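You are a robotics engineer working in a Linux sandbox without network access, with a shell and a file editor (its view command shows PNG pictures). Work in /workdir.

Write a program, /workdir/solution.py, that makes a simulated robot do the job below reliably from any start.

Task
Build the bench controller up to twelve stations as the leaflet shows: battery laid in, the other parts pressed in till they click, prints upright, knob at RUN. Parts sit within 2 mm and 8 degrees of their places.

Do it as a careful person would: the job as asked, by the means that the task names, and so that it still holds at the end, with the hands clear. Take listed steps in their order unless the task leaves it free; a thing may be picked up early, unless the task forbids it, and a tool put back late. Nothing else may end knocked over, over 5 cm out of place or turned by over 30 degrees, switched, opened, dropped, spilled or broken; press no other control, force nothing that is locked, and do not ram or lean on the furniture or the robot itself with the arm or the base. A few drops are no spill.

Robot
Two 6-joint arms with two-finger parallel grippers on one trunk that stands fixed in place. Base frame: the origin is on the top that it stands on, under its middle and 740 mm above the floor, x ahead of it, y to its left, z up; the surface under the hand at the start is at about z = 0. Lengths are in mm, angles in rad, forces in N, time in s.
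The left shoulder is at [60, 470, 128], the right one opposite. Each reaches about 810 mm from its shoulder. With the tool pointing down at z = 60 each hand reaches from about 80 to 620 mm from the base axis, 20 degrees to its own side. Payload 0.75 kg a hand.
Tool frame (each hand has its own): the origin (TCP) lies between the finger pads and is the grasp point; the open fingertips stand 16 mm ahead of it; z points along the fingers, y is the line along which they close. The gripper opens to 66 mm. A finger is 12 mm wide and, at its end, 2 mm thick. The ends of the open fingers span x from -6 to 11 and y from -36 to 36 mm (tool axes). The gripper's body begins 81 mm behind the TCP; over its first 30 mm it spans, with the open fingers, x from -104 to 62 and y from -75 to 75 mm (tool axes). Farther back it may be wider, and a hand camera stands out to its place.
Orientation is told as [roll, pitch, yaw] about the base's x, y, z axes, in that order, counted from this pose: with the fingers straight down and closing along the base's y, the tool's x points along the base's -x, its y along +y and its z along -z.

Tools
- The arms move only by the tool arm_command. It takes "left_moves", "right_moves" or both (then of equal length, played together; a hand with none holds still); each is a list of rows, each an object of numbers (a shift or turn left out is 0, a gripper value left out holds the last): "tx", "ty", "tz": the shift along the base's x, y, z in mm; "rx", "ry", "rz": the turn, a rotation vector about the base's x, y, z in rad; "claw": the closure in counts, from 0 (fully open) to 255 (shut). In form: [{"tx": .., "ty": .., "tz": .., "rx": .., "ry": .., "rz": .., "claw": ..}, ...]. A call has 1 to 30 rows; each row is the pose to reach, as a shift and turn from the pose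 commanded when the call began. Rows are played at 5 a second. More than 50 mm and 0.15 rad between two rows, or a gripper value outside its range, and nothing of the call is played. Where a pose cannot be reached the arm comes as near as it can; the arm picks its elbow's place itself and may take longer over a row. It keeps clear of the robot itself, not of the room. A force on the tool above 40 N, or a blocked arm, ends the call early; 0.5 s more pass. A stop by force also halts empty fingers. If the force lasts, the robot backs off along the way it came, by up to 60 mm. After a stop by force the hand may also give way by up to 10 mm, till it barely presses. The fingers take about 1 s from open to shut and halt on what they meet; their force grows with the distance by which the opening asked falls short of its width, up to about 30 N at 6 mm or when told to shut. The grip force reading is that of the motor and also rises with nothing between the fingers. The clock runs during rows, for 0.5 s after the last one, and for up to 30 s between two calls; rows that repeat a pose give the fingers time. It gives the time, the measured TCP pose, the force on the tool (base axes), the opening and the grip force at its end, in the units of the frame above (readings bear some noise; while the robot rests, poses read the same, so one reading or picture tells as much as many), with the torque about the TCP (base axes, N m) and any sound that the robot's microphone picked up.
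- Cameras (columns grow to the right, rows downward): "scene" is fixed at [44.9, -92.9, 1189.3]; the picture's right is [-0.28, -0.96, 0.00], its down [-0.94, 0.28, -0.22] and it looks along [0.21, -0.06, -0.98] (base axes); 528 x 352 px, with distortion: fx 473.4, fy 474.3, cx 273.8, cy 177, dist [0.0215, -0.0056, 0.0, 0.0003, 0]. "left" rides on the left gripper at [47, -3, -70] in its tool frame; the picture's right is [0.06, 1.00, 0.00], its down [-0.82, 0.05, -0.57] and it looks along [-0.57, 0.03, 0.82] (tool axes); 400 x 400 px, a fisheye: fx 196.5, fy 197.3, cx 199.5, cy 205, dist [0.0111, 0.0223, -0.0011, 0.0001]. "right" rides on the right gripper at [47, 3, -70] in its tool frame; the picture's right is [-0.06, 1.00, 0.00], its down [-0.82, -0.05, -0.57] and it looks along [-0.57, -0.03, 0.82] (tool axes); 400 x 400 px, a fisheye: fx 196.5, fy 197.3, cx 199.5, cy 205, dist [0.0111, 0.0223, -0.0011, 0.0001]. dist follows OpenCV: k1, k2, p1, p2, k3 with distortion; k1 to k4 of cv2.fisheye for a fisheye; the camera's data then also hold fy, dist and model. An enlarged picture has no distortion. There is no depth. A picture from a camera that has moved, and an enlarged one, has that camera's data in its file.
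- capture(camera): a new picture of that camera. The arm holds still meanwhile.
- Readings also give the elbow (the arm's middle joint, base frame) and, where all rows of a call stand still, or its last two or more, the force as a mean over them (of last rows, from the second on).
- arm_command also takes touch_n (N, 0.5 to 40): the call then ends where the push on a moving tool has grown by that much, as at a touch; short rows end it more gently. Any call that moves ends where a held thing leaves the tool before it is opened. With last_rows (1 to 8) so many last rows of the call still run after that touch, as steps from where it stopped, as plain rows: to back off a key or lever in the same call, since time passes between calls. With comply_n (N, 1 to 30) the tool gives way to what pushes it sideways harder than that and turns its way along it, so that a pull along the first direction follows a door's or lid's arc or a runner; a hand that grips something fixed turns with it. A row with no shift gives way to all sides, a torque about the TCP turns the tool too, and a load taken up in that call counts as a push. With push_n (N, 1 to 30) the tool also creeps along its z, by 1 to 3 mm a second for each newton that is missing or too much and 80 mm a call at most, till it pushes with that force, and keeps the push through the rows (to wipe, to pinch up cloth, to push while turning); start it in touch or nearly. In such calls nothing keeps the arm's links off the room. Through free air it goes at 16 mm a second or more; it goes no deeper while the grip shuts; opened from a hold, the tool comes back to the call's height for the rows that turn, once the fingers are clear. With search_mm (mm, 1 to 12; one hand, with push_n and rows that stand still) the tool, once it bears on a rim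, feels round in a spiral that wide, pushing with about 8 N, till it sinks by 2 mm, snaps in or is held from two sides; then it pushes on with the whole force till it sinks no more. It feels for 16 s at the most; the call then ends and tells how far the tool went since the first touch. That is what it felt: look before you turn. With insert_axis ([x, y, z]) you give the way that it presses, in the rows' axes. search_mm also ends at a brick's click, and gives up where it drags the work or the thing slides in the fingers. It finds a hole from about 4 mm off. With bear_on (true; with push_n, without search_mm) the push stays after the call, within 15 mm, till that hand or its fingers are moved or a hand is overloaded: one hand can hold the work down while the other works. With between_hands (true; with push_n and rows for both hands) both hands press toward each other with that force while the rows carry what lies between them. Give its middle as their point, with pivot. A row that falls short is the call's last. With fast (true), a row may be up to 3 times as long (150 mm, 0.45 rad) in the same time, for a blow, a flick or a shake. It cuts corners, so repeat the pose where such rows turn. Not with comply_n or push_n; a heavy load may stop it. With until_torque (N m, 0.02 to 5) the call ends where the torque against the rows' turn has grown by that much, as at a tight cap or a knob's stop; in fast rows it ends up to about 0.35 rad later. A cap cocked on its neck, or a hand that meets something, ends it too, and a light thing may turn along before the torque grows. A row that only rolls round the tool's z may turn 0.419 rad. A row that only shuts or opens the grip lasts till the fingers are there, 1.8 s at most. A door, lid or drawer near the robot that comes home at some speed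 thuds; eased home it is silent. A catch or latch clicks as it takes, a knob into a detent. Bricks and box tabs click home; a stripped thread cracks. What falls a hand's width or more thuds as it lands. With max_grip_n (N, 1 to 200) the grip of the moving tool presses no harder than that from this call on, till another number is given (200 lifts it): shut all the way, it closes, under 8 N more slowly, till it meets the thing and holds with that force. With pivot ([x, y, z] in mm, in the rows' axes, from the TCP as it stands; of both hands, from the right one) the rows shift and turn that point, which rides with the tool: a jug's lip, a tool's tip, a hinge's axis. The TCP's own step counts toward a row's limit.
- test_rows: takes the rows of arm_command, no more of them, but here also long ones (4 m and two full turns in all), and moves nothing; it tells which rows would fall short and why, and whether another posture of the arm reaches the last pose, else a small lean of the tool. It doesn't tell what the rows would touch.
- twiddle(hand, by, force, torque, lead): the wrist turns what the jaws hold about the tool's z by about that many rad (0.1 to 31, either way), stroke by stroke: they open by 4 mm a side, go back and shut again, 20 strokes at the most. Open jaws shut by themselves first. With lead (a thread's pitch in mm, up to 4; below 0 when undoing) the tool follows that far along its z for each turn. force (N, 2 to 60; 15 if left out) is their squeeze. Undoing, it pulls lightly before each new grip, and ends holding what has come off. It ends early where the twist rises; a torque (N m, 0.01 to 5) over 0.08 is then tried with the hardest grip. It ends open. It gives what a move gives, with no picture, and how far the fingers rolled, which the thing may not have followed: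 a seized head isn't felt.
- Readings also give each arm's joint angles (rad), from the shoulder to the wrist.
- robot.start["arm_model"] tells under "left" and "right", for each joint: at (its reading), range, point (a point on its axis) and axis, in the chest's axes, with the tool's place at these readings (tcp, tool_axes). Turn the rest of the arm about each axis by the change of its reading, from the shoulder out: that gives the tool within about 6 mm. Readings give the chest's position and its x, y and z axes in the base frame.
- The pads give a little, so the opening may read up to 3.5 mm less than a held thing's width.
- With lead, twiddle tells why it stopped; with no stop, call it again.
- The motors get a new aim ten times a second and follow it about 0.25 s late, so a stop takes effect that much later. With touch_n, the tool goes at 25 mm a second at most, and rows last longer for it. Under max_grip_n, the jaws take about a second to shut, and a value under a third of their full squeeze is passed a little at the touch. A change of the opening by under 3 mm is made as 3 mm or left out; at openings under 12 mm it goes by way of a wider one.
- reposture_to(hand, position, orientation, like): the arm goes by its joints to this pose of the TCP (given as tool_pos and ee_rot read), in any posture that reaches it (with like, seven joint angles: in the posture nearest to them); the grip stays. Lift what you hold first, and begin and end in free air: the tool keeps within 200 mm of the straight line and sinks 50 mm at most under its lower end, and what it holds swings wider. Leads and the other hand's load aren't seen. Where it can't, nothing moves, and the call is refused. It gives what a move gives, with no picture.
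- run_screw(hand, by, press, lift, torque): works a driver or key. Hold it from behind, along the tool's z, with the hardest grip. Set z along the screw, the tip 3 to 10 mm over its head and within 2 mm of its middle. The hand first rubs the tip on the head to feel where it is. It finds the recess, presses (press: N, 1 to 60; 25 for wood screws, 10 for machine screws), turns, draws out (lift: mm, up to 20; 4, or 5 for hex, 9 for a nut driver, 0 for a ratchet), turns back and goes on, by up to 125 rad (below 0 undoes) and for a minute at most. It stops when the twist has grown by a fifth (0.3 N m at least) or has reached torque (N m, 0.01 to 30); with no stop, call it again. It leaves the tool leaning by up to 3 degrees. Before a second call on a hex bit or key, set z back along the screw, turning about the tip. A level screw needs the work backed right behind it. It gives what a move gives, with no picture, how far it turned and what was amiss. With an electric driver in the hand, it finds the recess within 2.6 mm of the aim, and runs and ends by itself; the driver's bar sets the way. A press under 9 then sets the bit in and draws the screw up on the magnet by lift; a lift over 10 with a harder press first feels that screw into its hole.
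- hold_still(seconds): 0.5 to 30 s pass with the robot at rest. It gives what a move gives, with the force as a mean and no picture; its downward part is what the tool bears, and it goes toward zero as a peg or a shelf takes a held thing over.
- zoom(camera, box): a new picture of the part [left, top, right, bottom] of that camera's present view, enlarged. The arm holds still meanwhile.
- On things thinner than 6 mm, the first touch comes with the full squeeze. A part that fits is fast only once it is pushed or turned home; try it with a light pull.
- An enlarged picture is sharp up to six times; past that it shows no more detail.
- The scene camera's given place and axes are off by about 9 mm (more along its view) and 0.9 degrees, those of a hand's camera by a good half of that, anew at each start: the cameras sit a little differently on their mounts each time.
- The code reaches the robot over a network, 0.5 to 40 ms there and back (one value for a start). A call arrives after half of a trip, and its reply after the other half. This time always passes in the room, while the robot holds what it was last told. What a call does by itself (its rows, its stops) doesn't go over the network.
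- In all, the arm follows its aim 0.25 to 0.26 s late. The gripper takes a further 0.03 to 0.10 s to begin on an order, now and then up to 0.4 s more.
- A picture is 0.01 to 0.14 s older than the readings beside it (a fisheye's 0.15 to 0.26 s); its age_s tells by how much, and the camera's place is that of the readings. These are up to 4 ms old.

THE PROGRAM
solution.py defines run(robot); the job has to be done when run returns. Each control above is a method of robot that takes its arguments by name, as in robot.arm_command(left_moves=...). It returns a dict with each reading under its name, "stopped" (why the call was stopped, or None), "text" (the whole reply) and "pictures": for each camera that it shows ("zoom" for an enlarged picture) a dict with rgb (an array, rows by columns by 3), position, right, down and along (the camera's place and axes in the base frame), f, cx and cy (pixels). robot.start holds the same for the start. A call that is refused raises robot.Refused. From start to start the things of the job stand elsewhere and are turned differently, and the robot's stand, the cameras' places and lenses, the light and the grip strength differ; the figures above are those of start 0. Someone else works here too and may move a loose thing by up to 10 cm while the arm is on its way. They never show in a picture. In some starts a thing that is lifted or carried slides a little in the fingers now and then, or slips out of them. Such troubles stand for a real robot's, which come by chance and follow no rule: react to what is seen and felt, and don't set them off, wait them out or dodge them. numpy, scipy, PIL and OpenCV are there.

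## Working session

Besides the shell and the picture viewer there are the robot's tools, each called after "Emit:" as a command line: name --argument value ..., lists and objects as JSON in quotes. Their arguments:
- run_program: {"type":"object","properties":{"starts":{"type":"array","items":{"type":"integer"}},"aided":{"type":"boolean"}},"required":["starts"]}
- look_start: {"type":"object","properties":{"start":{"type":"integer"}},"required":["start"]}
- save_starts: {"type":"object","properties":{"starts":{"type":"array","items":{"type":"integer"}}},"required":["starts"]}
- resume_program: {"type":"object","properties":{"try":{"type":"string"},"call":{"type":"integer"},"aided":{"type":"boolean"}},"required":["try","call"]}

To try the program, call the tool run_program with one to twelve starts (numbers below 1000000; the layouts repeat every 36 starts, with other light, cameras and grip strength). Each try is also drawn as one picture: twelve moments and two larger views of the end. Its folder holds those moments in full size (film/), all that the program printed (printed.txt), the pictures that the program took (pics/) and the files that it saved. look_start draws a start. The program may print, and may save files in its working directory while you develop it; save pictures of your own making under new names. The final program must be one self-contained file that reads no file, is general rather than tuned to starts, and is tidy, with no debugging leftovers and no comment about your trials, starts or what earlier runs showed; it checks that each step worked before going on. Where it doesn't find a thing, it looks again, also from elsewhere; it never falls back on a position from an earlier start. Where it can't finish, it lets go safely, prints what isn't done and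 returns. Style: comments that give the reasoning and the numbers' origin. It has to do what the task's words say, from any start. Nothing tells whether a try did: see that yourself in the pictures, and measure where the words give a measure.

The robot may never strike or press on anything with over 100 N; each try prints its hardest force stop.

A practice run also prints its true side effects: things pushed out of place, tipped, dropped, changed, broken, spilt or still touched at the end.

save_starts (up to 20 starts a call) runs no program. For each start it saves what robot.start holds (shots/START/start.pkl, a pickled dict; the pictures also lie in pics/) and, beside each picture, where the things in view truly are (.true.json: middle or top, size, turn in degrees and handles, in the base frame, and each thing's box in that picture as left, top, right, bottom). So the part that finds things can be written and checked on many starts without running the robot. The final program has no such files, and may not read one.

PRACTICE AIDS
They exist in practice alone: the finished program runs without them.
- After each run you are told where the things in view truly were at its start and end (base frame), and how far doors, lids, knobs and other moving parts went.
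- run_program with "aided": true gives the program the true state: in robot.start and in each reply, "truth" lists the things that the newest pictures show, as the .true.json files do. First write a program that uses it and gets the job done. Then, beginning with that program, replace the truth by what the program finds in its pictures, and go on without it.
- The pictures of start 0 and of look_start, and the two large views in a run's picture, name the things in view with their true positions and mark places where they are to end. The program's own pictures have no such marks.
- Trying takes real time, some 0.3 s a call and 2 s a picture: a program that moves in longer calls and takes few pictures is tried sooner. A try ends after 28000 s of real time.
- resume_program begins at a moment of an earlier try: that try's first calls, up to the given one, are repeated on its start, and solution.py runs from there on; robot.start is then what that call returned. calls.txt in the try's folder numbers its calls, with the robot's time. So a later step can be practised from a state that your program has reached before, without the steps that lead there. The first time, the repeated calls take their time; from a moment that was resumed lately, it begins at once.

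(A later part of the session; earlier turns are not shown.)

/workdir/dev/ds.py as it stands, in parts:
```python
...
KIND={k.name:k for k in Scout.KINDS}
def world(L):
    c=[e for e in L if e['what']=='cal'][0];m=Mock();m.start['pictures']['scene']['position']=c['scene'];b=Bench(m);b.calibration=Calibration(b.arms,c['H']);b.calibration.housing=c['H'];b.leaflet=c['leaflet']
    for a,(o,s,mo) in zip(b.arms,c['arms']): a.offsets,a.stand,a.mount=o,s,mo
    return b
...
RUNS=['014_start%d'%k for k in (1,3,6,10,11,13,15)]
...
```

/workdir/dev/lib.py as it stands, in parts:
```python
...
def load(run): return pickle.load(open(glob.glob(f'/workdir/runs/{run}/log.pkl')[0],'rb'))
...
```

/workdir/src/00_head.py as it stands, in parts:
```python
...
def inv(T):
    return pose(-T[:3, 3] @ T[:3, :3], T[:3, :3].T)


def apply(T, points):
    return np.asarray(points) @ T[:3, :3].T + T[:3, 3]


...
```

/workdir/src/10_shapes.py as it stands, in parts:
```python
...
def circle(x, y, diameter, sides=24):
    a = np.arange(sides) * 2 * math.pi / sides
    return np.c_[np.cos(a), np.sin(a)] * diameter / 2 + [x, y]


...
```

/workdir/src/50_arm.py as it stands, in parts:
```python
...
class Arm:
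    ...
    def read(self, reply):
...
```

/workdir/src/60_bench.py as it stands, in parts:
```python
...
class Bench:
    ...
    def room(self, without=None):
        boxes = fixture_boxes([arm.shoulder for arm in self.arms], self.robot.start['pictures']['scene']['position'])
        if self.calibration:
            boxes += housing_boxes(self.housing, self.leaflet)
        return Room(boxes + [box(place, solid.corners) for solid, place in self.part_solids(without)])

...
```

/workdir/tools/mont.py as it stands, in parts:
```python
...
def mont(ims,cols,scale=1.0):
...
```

```bash
cd /workdir && cat dev/harness.py dev/e8.py dev/e9.py dev/lib.py dev/ds.py dev/v.py dev/t2.py; ls runs | tail -20; ls shots | head -30
```

```text
# ---- development harness (not part of the final program) ----
import pickle, time, traceback
np.set_printoptions(precision=1, suppress=True, linewidth=200)
LOG = []
STATE = dict(n=0, truth={}, clock=0)
def note(what, arm=None, picture=None, fit=None, **more):
    e = dict(what=what, n=STATE['n'], clock=STATE['clock'], **more)
    if arm is not None: e.update(side=arm.side, q=arm.q.copy(), G=arm.gripper(), opening=arm.opening)
    if picture is not None:
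        e.update(jpg=cv2.imencode('.jpg', picture.rgb.astype(np.uint8)[..., ::-1], [1, 97])[1], f=picture.f, c=picture.centre, camera=picture.camera, bench=picture.bench)
    if fit is not None:
        e.update(T=fit.T, support=fit.support, count=fit.count)
        if fit.edges is not None: e.update(px=picture.pixels(apply(fit.T, fit.edges.points)).astype('f4'), half=fit.edges.half.astype('f4'), found=fit.found.astype('f4'))
    LOG.append(e)
def trace(*a):
    with open('trace.txt', 'a') as f: print('%4d %6.1f' % (STATE['n'], STATE['clock']), *a, file=f)
def extra(r): return [l for l in r['text'].split('\n') if not l.startswith(('clock', 'left_', 'right_', 'chest', 'left joints', 'right joints', 'stops so far'))]
class Spy:
    def __init__(s, robot): s._r = robot; s.start = robot.start; s.Refused = robot.Refused; s._t(robot.start)
    def _t(s, r):
        if r.get('truth'): LOG.append(dict(what='truth', n=STATE['n'], truth=r['truth'])); STATE['last_truth'] = r['truth']
    def __getattr__(s, name):
        def call(**kw):
            STATE['n'] += 1
            r = getattr(s._r, name)(**kw); s._t(r)
            if 'clock' in r:
                STATE['clock'] = r['clock']
                LOG.append(dict(what='call', n=STATE['n'], name=name, kw=kw, r={k: v for k, v in r.items() if k not in ('pictures', 'truth')}))
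                if extra(r): trace('   >', *extra(r))
            return r
        return call
def run(robot):
    t = time.process_time()
    try: main(Spy(robot))
    except Exception: print(traceback.format_exc()[-900:]); trace(traceback.format_exc())
    finally:
        pickle.dump(LOG, open('log.pkl', 'wb')); trace('cpu', time.process_time() - t)
def locate(b, arm, kind, xy, n=2):
    foot = np.array([*xy, 0.]); p = foot + EZ * 10
    q = next(b.viewpoints(arm, p, 70 if kind is not COVER else 180)); b.travel(arm, q, opening=66)
    pic = arm.look(p, kind.shape.radius + 30); pic.bench = np.percentile(pic.rgb.reshape(-1, 3), 70, 0)
    fits = [f for f in find_part(pic, kind, foot, 15, arm.fingers()) if (f.T[2, 2] > .9 if n else abs(f.T[2, 0]) > .9)]
    note('part', arm, pic, fits[0], name=kind.name); trace(kind.name, [round(evidence(f)) for f in fits], fits[0].support, fits[0].T[:3, 3], rotvec(fits[0].T) / DEG)
    return fits[0].T
def grasp(point, closing, tilt=0):
    z = turn(closing * tilt) @ -EZ
    return pose(point, np.c_[np.cross(closing, z), closing, z])
def held(arm, kind, g):
    T = arm.gripper() @ inv(g)
    pic = arm.look(apply(T, kind.shape.middle), kind.shape.radius + 12)
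    T = arm.gripper() @ inv(g)
    fit = fit_edges(pic, kind.shape, T, stiffness([3, .5, 1, .03, .1, .03], inv(g)), 2.5 * pic.scale_at(T[:3, 3]), arm.fingers())
    note('held', arm, pic, fit); trace('held', arm.opening, fit.support, unstep(inv(arm.gripper()) @ fit.T @ g) / [1, 1, 1, DEG, DEG, DEG])
    return inv(fit.T) @ arm.gripper()
def rel(b, arm, g, S, what):
    trace(what, unstep(inv(b.housing @ S) @ arm.gripper() @ inv(g)) / [1, 1, 1, DEG, DEG, DEG], 'F', arm.reply[arm.side + '_contact_force'], 'w', arm.opening)

K = np.array([43, 265, 227, 78, 50, 10.4]) * 1e3
def pick(b, arm, kind, T, g, width):
    b.travel(arm, arm.reach(raised(T @ g, 45)), opening=min(width + 16, 66))
    arm.straight(raised(T @ g, 18), stride=10); trace('pre', gap(arm.gripper(), raised(T @ g, 18))[:3])
    pic = arm.look(apply(T, kind.shape.middle), kind.shape.radius + 15); fit = fit_lying(pic, kind, T, arm.fingers()); note('pre', arm, pic, fit); trace('prefit', fit.support, gap(T, fit.T) / [1, 1, 1, DEG, DEG, DEG])
    arm.straight(T @ g, stride=6); trace('at', gap(arm.gripper(), T @ g)[:3])
    arm.settle(T @ g, (1.5, 1.5, .03), 3)
    g = g @ step(unstep(inv(T @ g) @ arm.gripper()) * [1, 0, 1, 0, 1, 0])
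    arm.set_fingers(0); trace('shut', arm.opening, arm.reply[arm.side + '_gripper_force'])
    arm.straight(raised(arm.gripper(), 50)); return held(arm, kind, g)
def tumble(b, arm, kind, xy, gp, width, to):
    T = locate(b, arm, kind, xy, 0); opts = []
    for s in (1, -1):
        for t in (38, 52):
            z = -(T[2, :3].round() * math.sin(t * DEG) + EZ * math.cos(t * DEG)); g = pose(gp, np.c_[np.cross(s * EY, z), s * EY, z])
            for yaw in range(0, 360, 15):
                P = pose((*to, 0), turn(EZ * yaw * DEG)); qs = [arm.solve(raised(X @ g, h)) for X in (T, P) for h in (0, 50)]
                if all(q is not None for q in qs):
                    low = min(apply(X @ g, BODY_POINTS)[:, 2].min() for X in (T, P))
                    if low > 8: opts.append((effort(qs[0], qs[2]) + effort(qs[2], PARKED), s, t, yaw, low, g, P))
    _, s, t, yaw, low, g, P = min(opts, key=lambda o: o[0]); trace('tumble', len(opts), s, t, yaw, low)
    g = pick(b, arm, kind, T, g, width)
    b.travel(arm, arm.reach(raised(P @ g, 45)), load=[apply(inv(g), kind.shape.corners)])
    arm.straight(raised(P @ g, 14), stride=10); g = held(arm, kind, g)
    arm.straight(P @ g, stride=4); trace('put', gap(arm.gripper(), P @ g)[:3])
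    arm.set_fingers(width + 12); arm.straight(raised(arm.gripper(), 45), stride=10)
def job(b, arm, kind, xy, gp, axis, width, S, tilts=(0, 10, -10, 20, -20, 30, -30)):
    T = locate(b, arm, kind, xy); S = pose(S)
    gs = [grasp(gp, s * axis, t * DEG) for t in tilts for s in (1, -1)]
    g = [g for g in gs if all(arm.solve(raised(X @ g, h)) is not None for X in (T, b.housing @ S) for h in (0, 50))][0]
    trace('grasp', g[:3, 0], g[:3, 2])
    g = pick(b, arm, kind, T, g, width)
    load = [apply(inv(g), kind.shape.corners)]
    b.travel(arm, arm.reach(raised(b.housing @ S @ g, 50)), load=load); rel(b, arm, g, S, 'over')
    arm.straight(raised(b.housing @ S @ g, 20), stride=10); rel(b, arm, g, S, 'hover')
    bl = [(s, arm.gripper() @ inv(g)) for s in kind.shape.solids]
    b.sight_housing(arm, apply(b.housing, S[:3, 3]), 90, blockers=bl); g = held(arm, kind, g); rel(b, arm, g, S, 'seen')
    arm.straight(raised(b.housing @ S @ g, 11), stride=5); rel(b, arm, g, S, 'near')
    arm.settle(raised(b.housing @ S @ g, 11), (.8, 3, .03)); rel(b, arm, g, S, 'near')
    arm.straight(raised(b.housing @ S @ g, 0), stride=3, trust=0); rel(b, arm, g, S, 'in'); held(arm, kind, g)
    aim = arm.aim; per = -arm.jacobian(arm.q, apply(inv(arm.stand) @ arm.links(arm.q)[0] @ TCP_TO_GRIPPER, (0, 0, 0)))[2] / K
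    for f in (6, 12, 18, 24, 30, 36) if kind is not BATTERY else (4,):
        if 'snap' in arm.reply['text']: break
        arm.play([aim + per * f]); rel(b, arm, g, S, 'press %d' % f)
    arm.play([aim]); rel(b, arm, g, S, 'relaxed'); g = held(arm, kind, g); rel(b, arm, g, S, 'relaxed')
    arm.set_fingers(width + 5); rel(b, arm, g, S, 'open')
    arm.straight(raised(arm.gripper(), 45), stride=8)
    pic = arm.look(apply(b.housing @ S, kind.shape.middle), kind.shape.radius + 30)
    fit = fit_edges(pic, kind.shape, b.housing @ S, stiffness([.4, .4, 3, .02, .02, .02]), 8, arm.fingers()); note('done', arm, pic, fit)
    trace('done', fit.support, unstep(inv(b.housing @ S) @ fit.T) / [1, 1, 1, DEG, DEG, DEG])
    p = apply(b.housing @ S, kind.shape.middle); seen = []
    opts = list(b.viewpoints(arm, p, 70 if kind is not COVER else 150, (20, 40))); eye = lambda q: unit((arm.gripper(q) @ arm.mount)[:3, 3] - p)
    for k in range(3 if kind in (CAP, KNOB, COVER, BATTERY) else 0):
        q = max(opts, key=lambda q: min([np.linalg.norm(eye(q) - s) for s in seen], default=0) - 0.04 * effort(arm.q, q)); seen.append(eye(q))
        b.travel(arm, q); b.sight_housing(arm, p, 110); note('seated', arm, arm.look(p, kind.shape.radius + 20), name=kind.name, S=S)
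def main(robot):
    b = Bench(robot); b.calibrate(); L, R = b.arms
    import os; k = int(os.getcwd().split('start')[-1]) // 36 % 3
    todo = [[(job, b, R, GREEN_BLOCK, (513, -273), (0, 0, 9), EY, 16, (94, -83, 58)),
    (job, b, R, KNOB, (325, -500), (0, 0, 11), EX, 10, (88, 58, 79)),
    (job, b, R, COVER, (432, -450), (0, 0, 6), EY, 12, (34, -52.3, 80))],
    [(job, b, L, LINK, (244, 51), (0, 0, 9), EY, 16, (-110, 3, 68)),
    (job, b, L, CAP, (158, 250), (0, 0, 8), EY, 24, (-110, -86, 68)),
    (job, b, R, BATTERY, (522, -191), (0, 0, 9), EX, 26, (-110, 66.5, 68))],
    [(tumble, b, L, MODULE, (429, 219), (0, 0, 11), 44, (150, 130)),
    (job, b, L, MODULE, (150, 130), (0, -2.7, 24.5), EY, 6, (-26, -36, 46)),
    (tumble, b, L, FUSE, (584, 285), (0, 0, 10), 30, (200, 150)),
    (job, b, L, FUSE, (200, 150), (0, 0, 10), EY, 30, (-56, -36, 46))]][k]
    for f, *a in todo:
        try: f(*a)
        except Exception: trace(traceback.format_exc()[-300:])
def main(robot):
    b = Bench(robot); b.calibrate(); s = Scout(b)
    note('cal', H=b.housing, leaflet=b.leaflet, x=b.calibration.x, arms=[(a.offsets, a.stand, a.mount) for a in b.arms], scene=robot.start['pictures']['scene']['position'])
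    trace('calibrated', [round(e['support'], 2) for e in LOG if 'support' in e])
    s.missing = lambda: True
    s.survey(200); trace('surveyed', len(b.parts), [k.name for k in Scout.missing(s)])
    for p in sorted(b.parts, key=lambda p: -p.middle[1]):
        try:
            for k in range(2): s.examine(p)
        except Setback as e: trace(e)
    note('parts', parts=[(p.kind.name, p.T, p.lead) for p in b.parts])
    trace('examined', len(b.parts), [k.name for k in Scout.missing(s)])
import glob,pickle,sys,time
sys.path.insert(0,'/workdir/tools')
from mont import mont
exec(open('/workdir/dev/base.py').read()); exec(open('/workdir/dev/kin.py').read())
for _f in sorted(glob.glob('/workdir/src/*.py')): exec(compile(open(_f).read(),_f,'exec'))
def campose(m):
    R=np.array([m['right'],m['down'],m['along']]).T; U,_,V=np.linalg.svd(R); return pose(m['position'],U@V)
def draw(pic,fits,s=1.0,gamma=0.7,text=None):
    im=cv2.resize((255*(np.clip(pic.rgb[...,::-1],0,255)/255.)**gamma).astype(np.uint8),None,fx=s,fy=s,interpolation=cv2.INTER_CUBIC)
    for f in fits if isinstance(fits,(list,tuple)) else [fits]:
        if f is None or f.edges is None: continue
        e=f.edges; px=pic.pixels(apply(f.T,e.points))
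        for p,h,g in zip(px,e.half,f.found):
            a=((p-h*.6+.5)*s-.5)*16;b=((p+h*.6+.5)*s-.5)*16
            cv2.line(im,tuple(int(v) for v in a),tuple(int(v) for v in b),(0,255,255) if g>.4 else (255,0,255),1,cv2.LINE_AA,4)
    if text: cv2.putText(im,text,(3,14),0,0.45,(0,0,0),3);cv2.putText(im,text,(3,14),0,0.45,(255,255,255),1)
    return im
def load(run): return pickle.load(open(glob.glob(f'/workdir/runs/{run}/log.pkl')[0],'rb'))
def pic_of(e): return Picture(dict(rgb=cv2.imdecode(e['jpg'],1)[...,::-1],f=e['f'],cx=e['c'][0],cy=e['c'][1]),e['camera'],e['bench'])
def show(e,s=0.75,text=None,edges=True):
    im=draw(pic_of(e),[],s,text=text or f"{e['n']} {e['what']} {e.get('side','')[:1]} {e.get('support',0):.2f} {e.get('count',0)}")
    for p,h,g in zip(e.get('px',[]) if edges else [],e.get('half',[]),e.get('found',[])):
        a=((p-h*.6+.5)*s-.5)*16;b=((p+h*.6+.5)*s-.5)*16
        if np.abs(a).max()<1e5: cv2.line(im,tuple(int(v) for v in a),tuple(int(v) for v in b),(0,255,255) if g>.4 else (255,0,255),1,cv2.LINE_AA,4)
    return im
def note(*a,**k): pass
def trace(*a): print(*a)
class Mock:
    def __init__(s,k=0): s.start=pickle.load(open(f'/workdir/shots/{k}/start.pkl','rb'))
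def recal(L):
    b=Bench(Mock());A={a.side:a for a in b.arms}
    for e in L:
        if e['what']=='scene': b.calibration=Calibration(b.arms,e['T'])
        if e['what'] in('housing','fingers') and e['support']>(.7 if e['what']=='housing' else .8):
            a=A[e['side']];a.q=e['q'];p=pic_of(e)
            f=find_fingers(p,e['opening']) if e['what']=='fingers' else fit_edges(p,HOUSING,e['T'],stiffness([20]*3+[.1]*3),3,[(s,e['G']) for s in finger_solids(66,75)])
            b.calibration.add(a,p,f,e['what']=='fingers')
    for e in L:
        if 'jpg' in e and 'side' in e and e['what']!='fingers':
            a=A[e['side']];c=a.gripper(e['q'])@a.mount
            if 'T' in e: e['T']=c@inv(e['camera'])@e['T']
            e['camera']=c;e['G']=a.gripper(e['q'])
    return b
def grid_view(p,F,size,px=300,g=2,G=10,text=None):
    sc=px/size;im,m=top_view(p,F,(size,size),sc);im=(255*((im*m[...,None])[::-1,:,::-1]/255)**.55).astype(np.uint8).copy();n=int(size/2/g)
    for i in range(-n,n+1):
        for j in range(-n,n+1): cv2.circle(im,(int(px/2+i*g*sc),int(px/2-j*g*sc)),1 if i*g%G==0==j*g%G else 0,(0,0,255),-1)
    if text: cv2.putText(im,text,(3,14),0,0.45,(0,255,255),1)
    return im
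exec(open('/workdir/dev/lib.py').read())
np.set_printoptions(precision=2,suppress=True,linewidth=200)
NAMES={'backup battery':BATTERY,'two-station module':MODULE,'green terminal block':GREEN_BLOCK,'white terminal block':WHITE_BLOCK,'blue fuse carrier':FUSE,'orange sensor link':LINK,'red blanking cap':CAP}
KIND={k.name:k for k in Scout.KINDS}
def world(L):
    c=[e for e in L if e['what']=='cal'][0];m=Mock();m.start['pictures']['scene']['position']=c['scene'];b=Bench(m);b.calibration=Calibration(b.arms,c['H']);b.calibration.housing=c['H'];b.leaflet=c['leaflet']
    for a,(o,s,mo) in zip(b.arms,c['arms']): a.offsets,a.stand,a.mount=o,s,mo
    return b
def truths(L):
    out=[]
    for e in L:
        if e['what']=='truth':
            for t in e['truth']:
                k=NAMES.get(t['name'])
                if k is None: k=KNOB if 'knob' in t['name'] else COVER if 'cover' in t['name'] else None
                if k and not any(k is o[0] and np.linalg.norm(o[1]-t['centre'])<6 for o in out): out.append((k,np.array(t['centre']),t['yaw']))
    return out
def arm_at(b,e):
    a=b.arms[e['side']=='right'];a.q=e['q'];a.opening=e['opening'];return a
RUNS=['014_start%d'%k for k in (1,3,6,10,11,13,15)]

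def labelled(L):
    """true parts in the run's own frame: (kind, middle, T or None)"""
    T=truths(L);P=[(KIND[n],apply(X,KIND[n].shape.middle),X,lead) for n,X,lead in [e for e in L if e['what']=='parts'][0]['parts']]
    pr=np.array([(t[1][:2],p[1][:2]) for p in P for t in T if t[0] is p[0] and t[0] is not BATTERY and np.linalg.norm(t[1]-p[1])<16])
    M=cv2.estimateAffinePartial2D(pr[:,0].astype('f4'),pr[:,1].astype('f4'))[0]
    out=[(k,np.r_[M@np.r_[c[:2],1],c[2]],yaw) for k,c,yaw in T]
    for k,m,X,lead in P:
        if k in(KNOB,COVER,CAP) and lead>25 and not any(o[0] is k and np.linalg.norm(o[1]-m)<12 for o in out): out.append((k,m,rotvec(X)[2]/DEG))
    return out
exec(open('/workdir/dev/lib.py').read())
# usage: v.py run whats n0 n1 cols scale
a=sys.argv; L=load(a[1]); W=a[2].split(','); n0,n1=int(a[3]),int(a[4]); cols=int(a[5]); px=int(a[6])
ims=[]
for e in L:
    if 'jpg' in e and (W==['all'] or e['what'] in W) and n0<=e['n']<=n1:
        h=max(pic_of(e).size); ims.append(show(e,px/h,edges=len(a)<8))
print(len(ims)); cv2.imwrite('/workdir/tmp/m.png',mont(ims,cols))
exec(open('/workdir/dev/ds.py').read())
D=pickle.load(open('tmp/D0.pkl','rb'))+pickle.load(open('tmp/D1.pkl','rb'))
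def right(d,T):
    k=KIND[d['kind']];m,yaw=d['true']
    if np.linalg.norm((apply(T,k.shape.middle)-m)[:2])>5: return False
    if k in(MODULE,FUSE): return abs(T[2,0])>.9
    return T[2,2]>.9 and (k is CAP or abs((rotvec(T)[2]/DEG-yaw+180)%360-180)<6)
for n in KIND:
    A=[d for d in D if d['kind']==n];P=[d for d in A if d['true']];G=[d for d in P if right(d,d['fits'][0][0])];N=[d for d in A if not d['true']]
    print(n,'true',len(P),'top right',len(G),'in list',sum(any(right(d,T) for T,_ in d['fits']) for d in P),'false',len(N),'wrong:',[(d['run'][9:],d['n']) for d in P if not right(d,d['fits'][0][0])][:12])
    F=np.array([d['fits'][0][1] for d in G]);print('   good p0',F.min(0),'p10',np.percentile(F,10,0),'p50',np.median(F,0))
    if N: F=np.array([d['fits'][0][1] for d in N]);print('   false p50',np.median(F,0),'p90',np.percentile(F,90,0),'max',F.max(0))
007_start36
008_start12
008_start3
008_start5
008_start8
009_start8
010_start36
011_start36
012_start72
013_start108
013_start144
013_start72
014_start1
014_start10
014_start11
014_start13
014_start15
014_start16
014_start3
014_start6
0
1
10
11
12
13
14
15
16
17
2
3
4
5
6
7
8
9
```

View /workdir/start0/pics/000_scene.png

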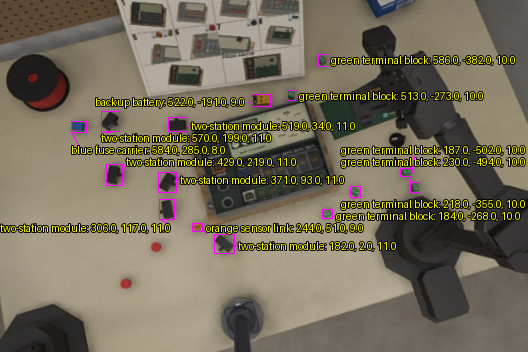

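```bash
cd /workdir && cat > dev/t.py <<'EOF'
exec(open('/workdir/dev/ds.py').read())
lay=pickle.load(open('tmp/lay.pkl','rb'))
print(type(lay), len(lay))
x=lay[0] if not isinstance(lay,dict) else list(lay.values())[0]
print(x[:3] if isinstance(x,list) else x)
ims=[]
for r in RUNS:
    L=load(r);b=world(L)
    P=[e for e in L if e['what']=='parts'][0]['parts']
    im=np.full((330,560,3),235,np.uint8);s=.35
    f=lambda p:np.c_[280-p[:,1]*s,300-p[:,0]*s].astype(np.int32)
    R=b.room()
    for F,h,pad in zip(R.frames,R.halves,R.paddings):
        c=apply(inv(F),np.array(list(itertools.product(*zip(-h,h)))))
        hull=cv2.convexHull(f(c));cv2.polylines(im,[hull],True,(150,150,150),max(1,int(2*pad*s)))
    for n,T,lead in P:
        k=KIND[n];cv2.fillConvexPoly(im,cv2.convexHull(f(apply(T,k.shape.corners))),(k.colour[::-1]*220).tolist())
    for a in b.arms: cv2.circle(im,tuple(f(a.shoulder[None])[0].tolist()),int(595*s),(0,0,255))
    cv2.putText(im,r,(3,14),0,.45,(0,0,0),1);ims.append(im)
cv2.imwrite('tmp/m.png',mont(ims,3))
EOF
python dev/t.py
```

```text
<class 'dict'> 18
(array([[   0.  ,    1.  ,    0.  ,  347.09],
       [  -1.  ,    0.  ,   -0.  , -151.62],
       [  -0.  ,    0.  ,    1.  ,   -0.  ],
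       [   0.  ,    0.  ,    0.  ,    1.  ]]), [{'name': 'backup battery', 'centre': [522.0, -191.0, 9.0], 'size': [26.0, 48.0, 17.0], 'yaw': -12.0, 'tilt': 0, 'foot_top_z': [0.0, 17.0], 'box': [0, 194, 12, 202]}, {'name': 'two-station module', 'centre': [182.0, 2.0, 11.0], 'size': [22.0, 44.0, 32.0], 'yaw': 135.0, 'tilt': 90, 'foot_top_z': [0.0, 23.0], 'box': [-2, 63, 29, 98]}, {'name': 'two-station module', 'centre': [306.0, 117.0, 11.0], 'size': [22.0, 44.0, 32.0], 'yaw': 97.0, 'tilt': 90, 'foot_top_z': [0.0, 23.0], 'box': [40, 110, 61, 135]}, {'name': 'two-station module', 'centre': [570.0, 199.0, 11.0], 'size': [22.0, 44.0, 32.0], 'yaw': -128.0, 'tilt': 90, 'foot_top_z': [0.0, 23.0]}, {'name': 'two-station module', 'centre': [371.0, 93.0, 11.0], 'size': [22.0, 44.0, 32.0], 'yaw': -124.0, 'tilt': 90, 'foot_top_z': [0.0, 23.0], 'box': [41, 139, 60, 162]}, {'name': 'two-station module', 'centre': [429.0, 219.0, 11.0], 'size': [22.0, 44.0, 32.0], 'yaw': -104.0, 'tilt': 90, 'foot_top_z': [0.0, 23.0], 'box': [87, 160, 104, 177]}, {'name': 'two-station module', 'centre': [519.0, 34.0, 11.0], 'size': [22.0, 44.0, 32.0], 'yaw': -1.0, 'tilt': 90, 'foot_top_z': [0.0, 23.0]}, {'name': 'green terminal block', 'centre': [230.0, -494.0, 10.0], 'size': [20.0, 16.0, 19.0], 'yaw': 84.0, 'tilt': 0, 'foot_top_z': [0.0, 19.0]}, {'name': 'green terminal block', 'centre': [184.0, -268.0, 10.0], 'size': [20.0, 16.0, 19.0], 'yaw': 93.0, 'tilt': 0, 'foot_top_z': [0.0, 19.0]}, {'name': 'green terminal block', 'centre': [513.0, -273.0, 10.0], 'size': [20.0, 16.0, 19.0], 'yaw': 52.0, 'tilt': 0, 'foot_top_z': [0.0, 19.0], 'box': [-10, 193, -4, 197]}, {'name': 'green terminal block', 'centre': [586.0, -382.0, 10.0], 'size': [20.0, 16.0, 19.0], 'yaw': 22.0, 'tilt': 0, 'foot_top_z': [0.0, 19.0], 'box':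 [-16, 204, -11, 208]}, {'name': 'green terminal block', 'centre': [218.0, -355.0, 10.0], 'size': [20.0, 16.0, 19.0], 'yaw': -134.0, 'tilt': 0, 'foot_top_z': [0.0, 19.0]}, {'name': 'green terminal block', 'centre': [187.0, -502.0, 10.0], 'size': [20.0, 16.0, 19.0], 'yaw': -5.0, 'tilt': 0, 'foot_top_z': [0.0, 19.0]}, {'name': 'white terminal block', 'centre': [359.0, -596.0, 10.0], 'size': [20.0, 16.0, 19.0], 'yaw': -158.0, 'tilt': 0, 'foot_top_z': [0.0, 19.0]}, {'name': 'blue fuse carrier', 'centre': [584.0, 285.0, 8.0], 'size': [16.0, 30.0, 21.0], 'yaw': -52.0, 'tilt': 90, 'foot_top_z': [0.0, 16.0], 'box': [122, 219, 136, 232]}, {'name': 'orange sensor link', 'centre': [244.0, 51.0, 9.0], 'size': [22.0, 16.0, 18.0], 'yaw': -88.0, 'tilt': 0, 'foot_top_z': [0.0, 18.0], 'box': [23, 94, 39, 107]}], np.float64(0.5651400531848028))
```

View /workdir/tmp/m.png

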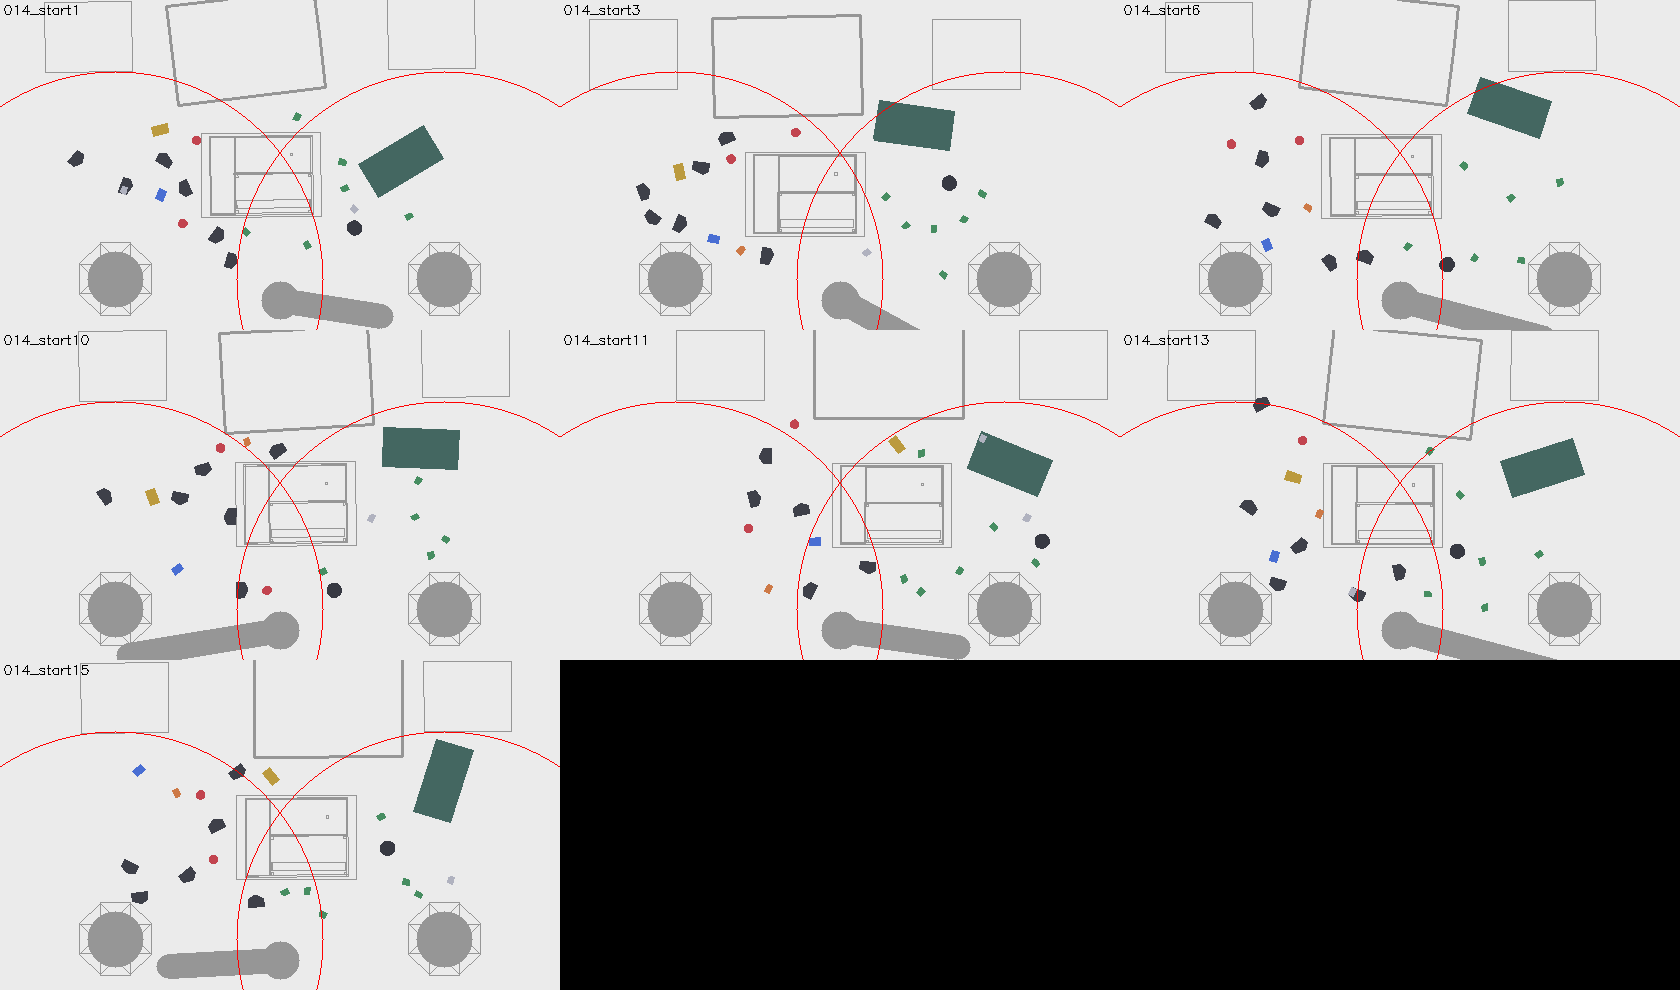

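```bash
cd /workdir && grep -v -E "over|hover|^ *[0-9]+ +[0-9.]+ pre |grasp" runs/013_start72/trace.txt | cut -c1-150 | head -70; grep -E " in | press|snap|relaxed|done" runs/013_start108/trace.txt | cut -c1-120
```

```text
  77  122.4 , xy, 0); opts = []
  File "solution.py", line 1100, in locate
    note('part', arm, pic, fits[0], name=kind.name); trace(kind.name, [round(evidence(f)) for f in fits], fits[0].support, fits[0].T[:3, 3], rotvec(fi
                           ~~~~^^^
IndexError: list index out of range

  80  125.8 d, xy); S = pose(S)
  File "solution.py", line 1100, in locate
    note('part', arm, pic, fits[0], name=kind.name); trace(kind.name, [round(evidence(f)) for f in fits], fits[0].support, fits[0].T[:3, 3], rotvec(fi
                           ~~~~^^^
IndexError: list index out of range

  83  129.9 fuse carrier [56, 23, 19, 10, -7, -17, -19] 0.7774025312205222 [592.5 283.1   8.6] [-16.8 -89.8 -16.9]
  83  129.9 ine 1184, in main
    try: f(*a)
         ~^^^^
  File "solution.py", line 1135, in tumble
    _, s, t, yaw, low, g, P = min(opts, key=lambda o: o[0]); trace('tumble', len(opts), s, t, yaw, low)
                              ~~~^^^^^^^^^^^^^^^^^^^^^^^^^^
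ValueError: min() iterable argument is empty

  86  133.7 fuse carrier [-39, -40] 0.25515823321721354 [202.9 153.8  -0.3] [  -0.5    0.1 -175.5]
  90  137.4 prefit 0.2237247046852787 [ 0.  -1.  -0.6 -0.2 -0.3  2.8]
  91  138.9 at [ 1.2 -0.4 -0.3]
  92  140.3 shut 0.0 23.0
  95  142.6 held 0.0 0.23570337531128419 [ 0.9 -0.5  0.4 -1.9  2.2 -0.9]
 100  148.5 held 0.0 0.5372286405770534 [ 0.8 -0.9  2.2  0.3  3.2 -2.8]
 100  148.5 seen [ 1.4 -0.1 10.4 -1.  -2.6  2.8] F [5.8, -12.8, 0.1] w 0.0
 101  149.3 near [-0.4 -0.8 12.3  0.  -0.4 -0. ] F [-6.4, 11.5, -2.2] w 0.0
 102  150.0 near [ 0.2  0.4 11.3  0.1 -0.1 -0. ] F [-4.9, 12.2, -1.6] w 0.0
 103  151.5 in [ 4.1 -0.5  6.   0.4 -0.7 -0.1] F [3.4, -6.3, 7.2] w 0.0
 105  152.5 held 0.0 0.6448095002394323 [ 0.5  0.2 -0.4  0.7 -5.   0.1]
 106  153.3 press 6 [ 5.  -0.7  5.7  0.4 -1.2  0. ] F [6.3, -14.7, 14.2] w 0.0
 107  154.0 press 12 [ 4.8 -0.6  5.6  0.2 -1.1  0.4] F [1.7, -4.3, 15.9] w 0.0
 108  154.7 press 18 [ 4.9 -0.6  5.5  0.2 -1.1  0.4] F [9.0, -17.9, 21.8] w 0.0
 109  155.8    > stops so far: 1, the hardest at 40 N stopped in row 1 (left hand): the force on the tool passed its limit at 40 N (the readings are f
 109  155.8 press 24 [ 5.2  1.4  5.9  0.3 -1.4  0.7] F [-0.4, 1.4, 0.8] w 0.0
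 110  155.8 call
    r = getattr(s._r, name)(**kw); s._t(r)
           ~~~~~~~~~~~~^^
Refused: row 1 steps farther than a row can; nothing moved

 110  155.8 cpu 3.995249137
  File "solution.py", line 977, in travel
 101  162.4 in [ 0.4 -0.   2.7  0.6  0.1  0.3] F [5.1, 3.6, 0.6] w 9.9
 104  164.2 press 6 [ 0.4 -0.4  1.8  0.6  0.1  0.3] F [5.9, 3.9, 1.9] w 9.9
 105  165.0 press 12 [ 0.3 -0.3  0.7  0.7  0.3  0.3] F [7.0, 4.7, 9.1] w 9.9
 106  165.7 press 18 [ 0.3 -0.3  0.8  0.8  0.   0.3] F [5.3, 3.8, 11.4] w 9.9
 107  166.4    > heard: snap
 107  166.4 press 24 [ 0.3 -0.2  0.4  0.8  0.   0.1] F [9.3, 6.3, 17.9] w 9.9
 108  167.2 relaxed [ 0.5 -0.1  0.   0.7  0.   0.1] F [0.6, 2.4, -14.6] w 9.9
 110  168.2 relaxed [ 0.6 -0.7 -0.  -0.2 -1.2 -0.2] F [2.3, 1.2, -14.5] w 9.9
 114  172.5 done 0.6344245115364543 [-0.2  0.6  5.  -1.   0.6 -1.1]
 154  213.8 in [ 0.8  0.6  1.7  0.1 -0.2 -0. ] F [0.4, -0.5, 5.3] w 11.1
 157  215.6 press 6 [ 0.6  0.4  0.7  0.2 -0.3 -0. ] F [0.2, -0.9, 9.1] w 11.1
 158  216.4 press 12 [ 0.5  0.4  0.5  0.2 -0.2 -0. ] F [1.7, 0.6, 20.7] w 11.1
 159  217.1    > heard: snap
 159  217.1 press 18 [ 1.3  0.1 -0.5  0.2 -0.2 -0. ] F [1.9, -0.1, 19.9] w 11.1
 160  217.8 relaxed [ 1.2  0.1 -0.6  0.  -0.2 -0. ] F [-2.7, -3.2, 5.0] w 11.1
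 162  218.9 relaxed [ 1.2 -0.1 -0.1  0.3  0.3  0.4] F [-2.4, -2.6, 4.2] w 11.1
 166  222.8 done 0.8281279511802354 [ 0.5 -0.  -1.2 -0.8  0.3 -0.3]
```

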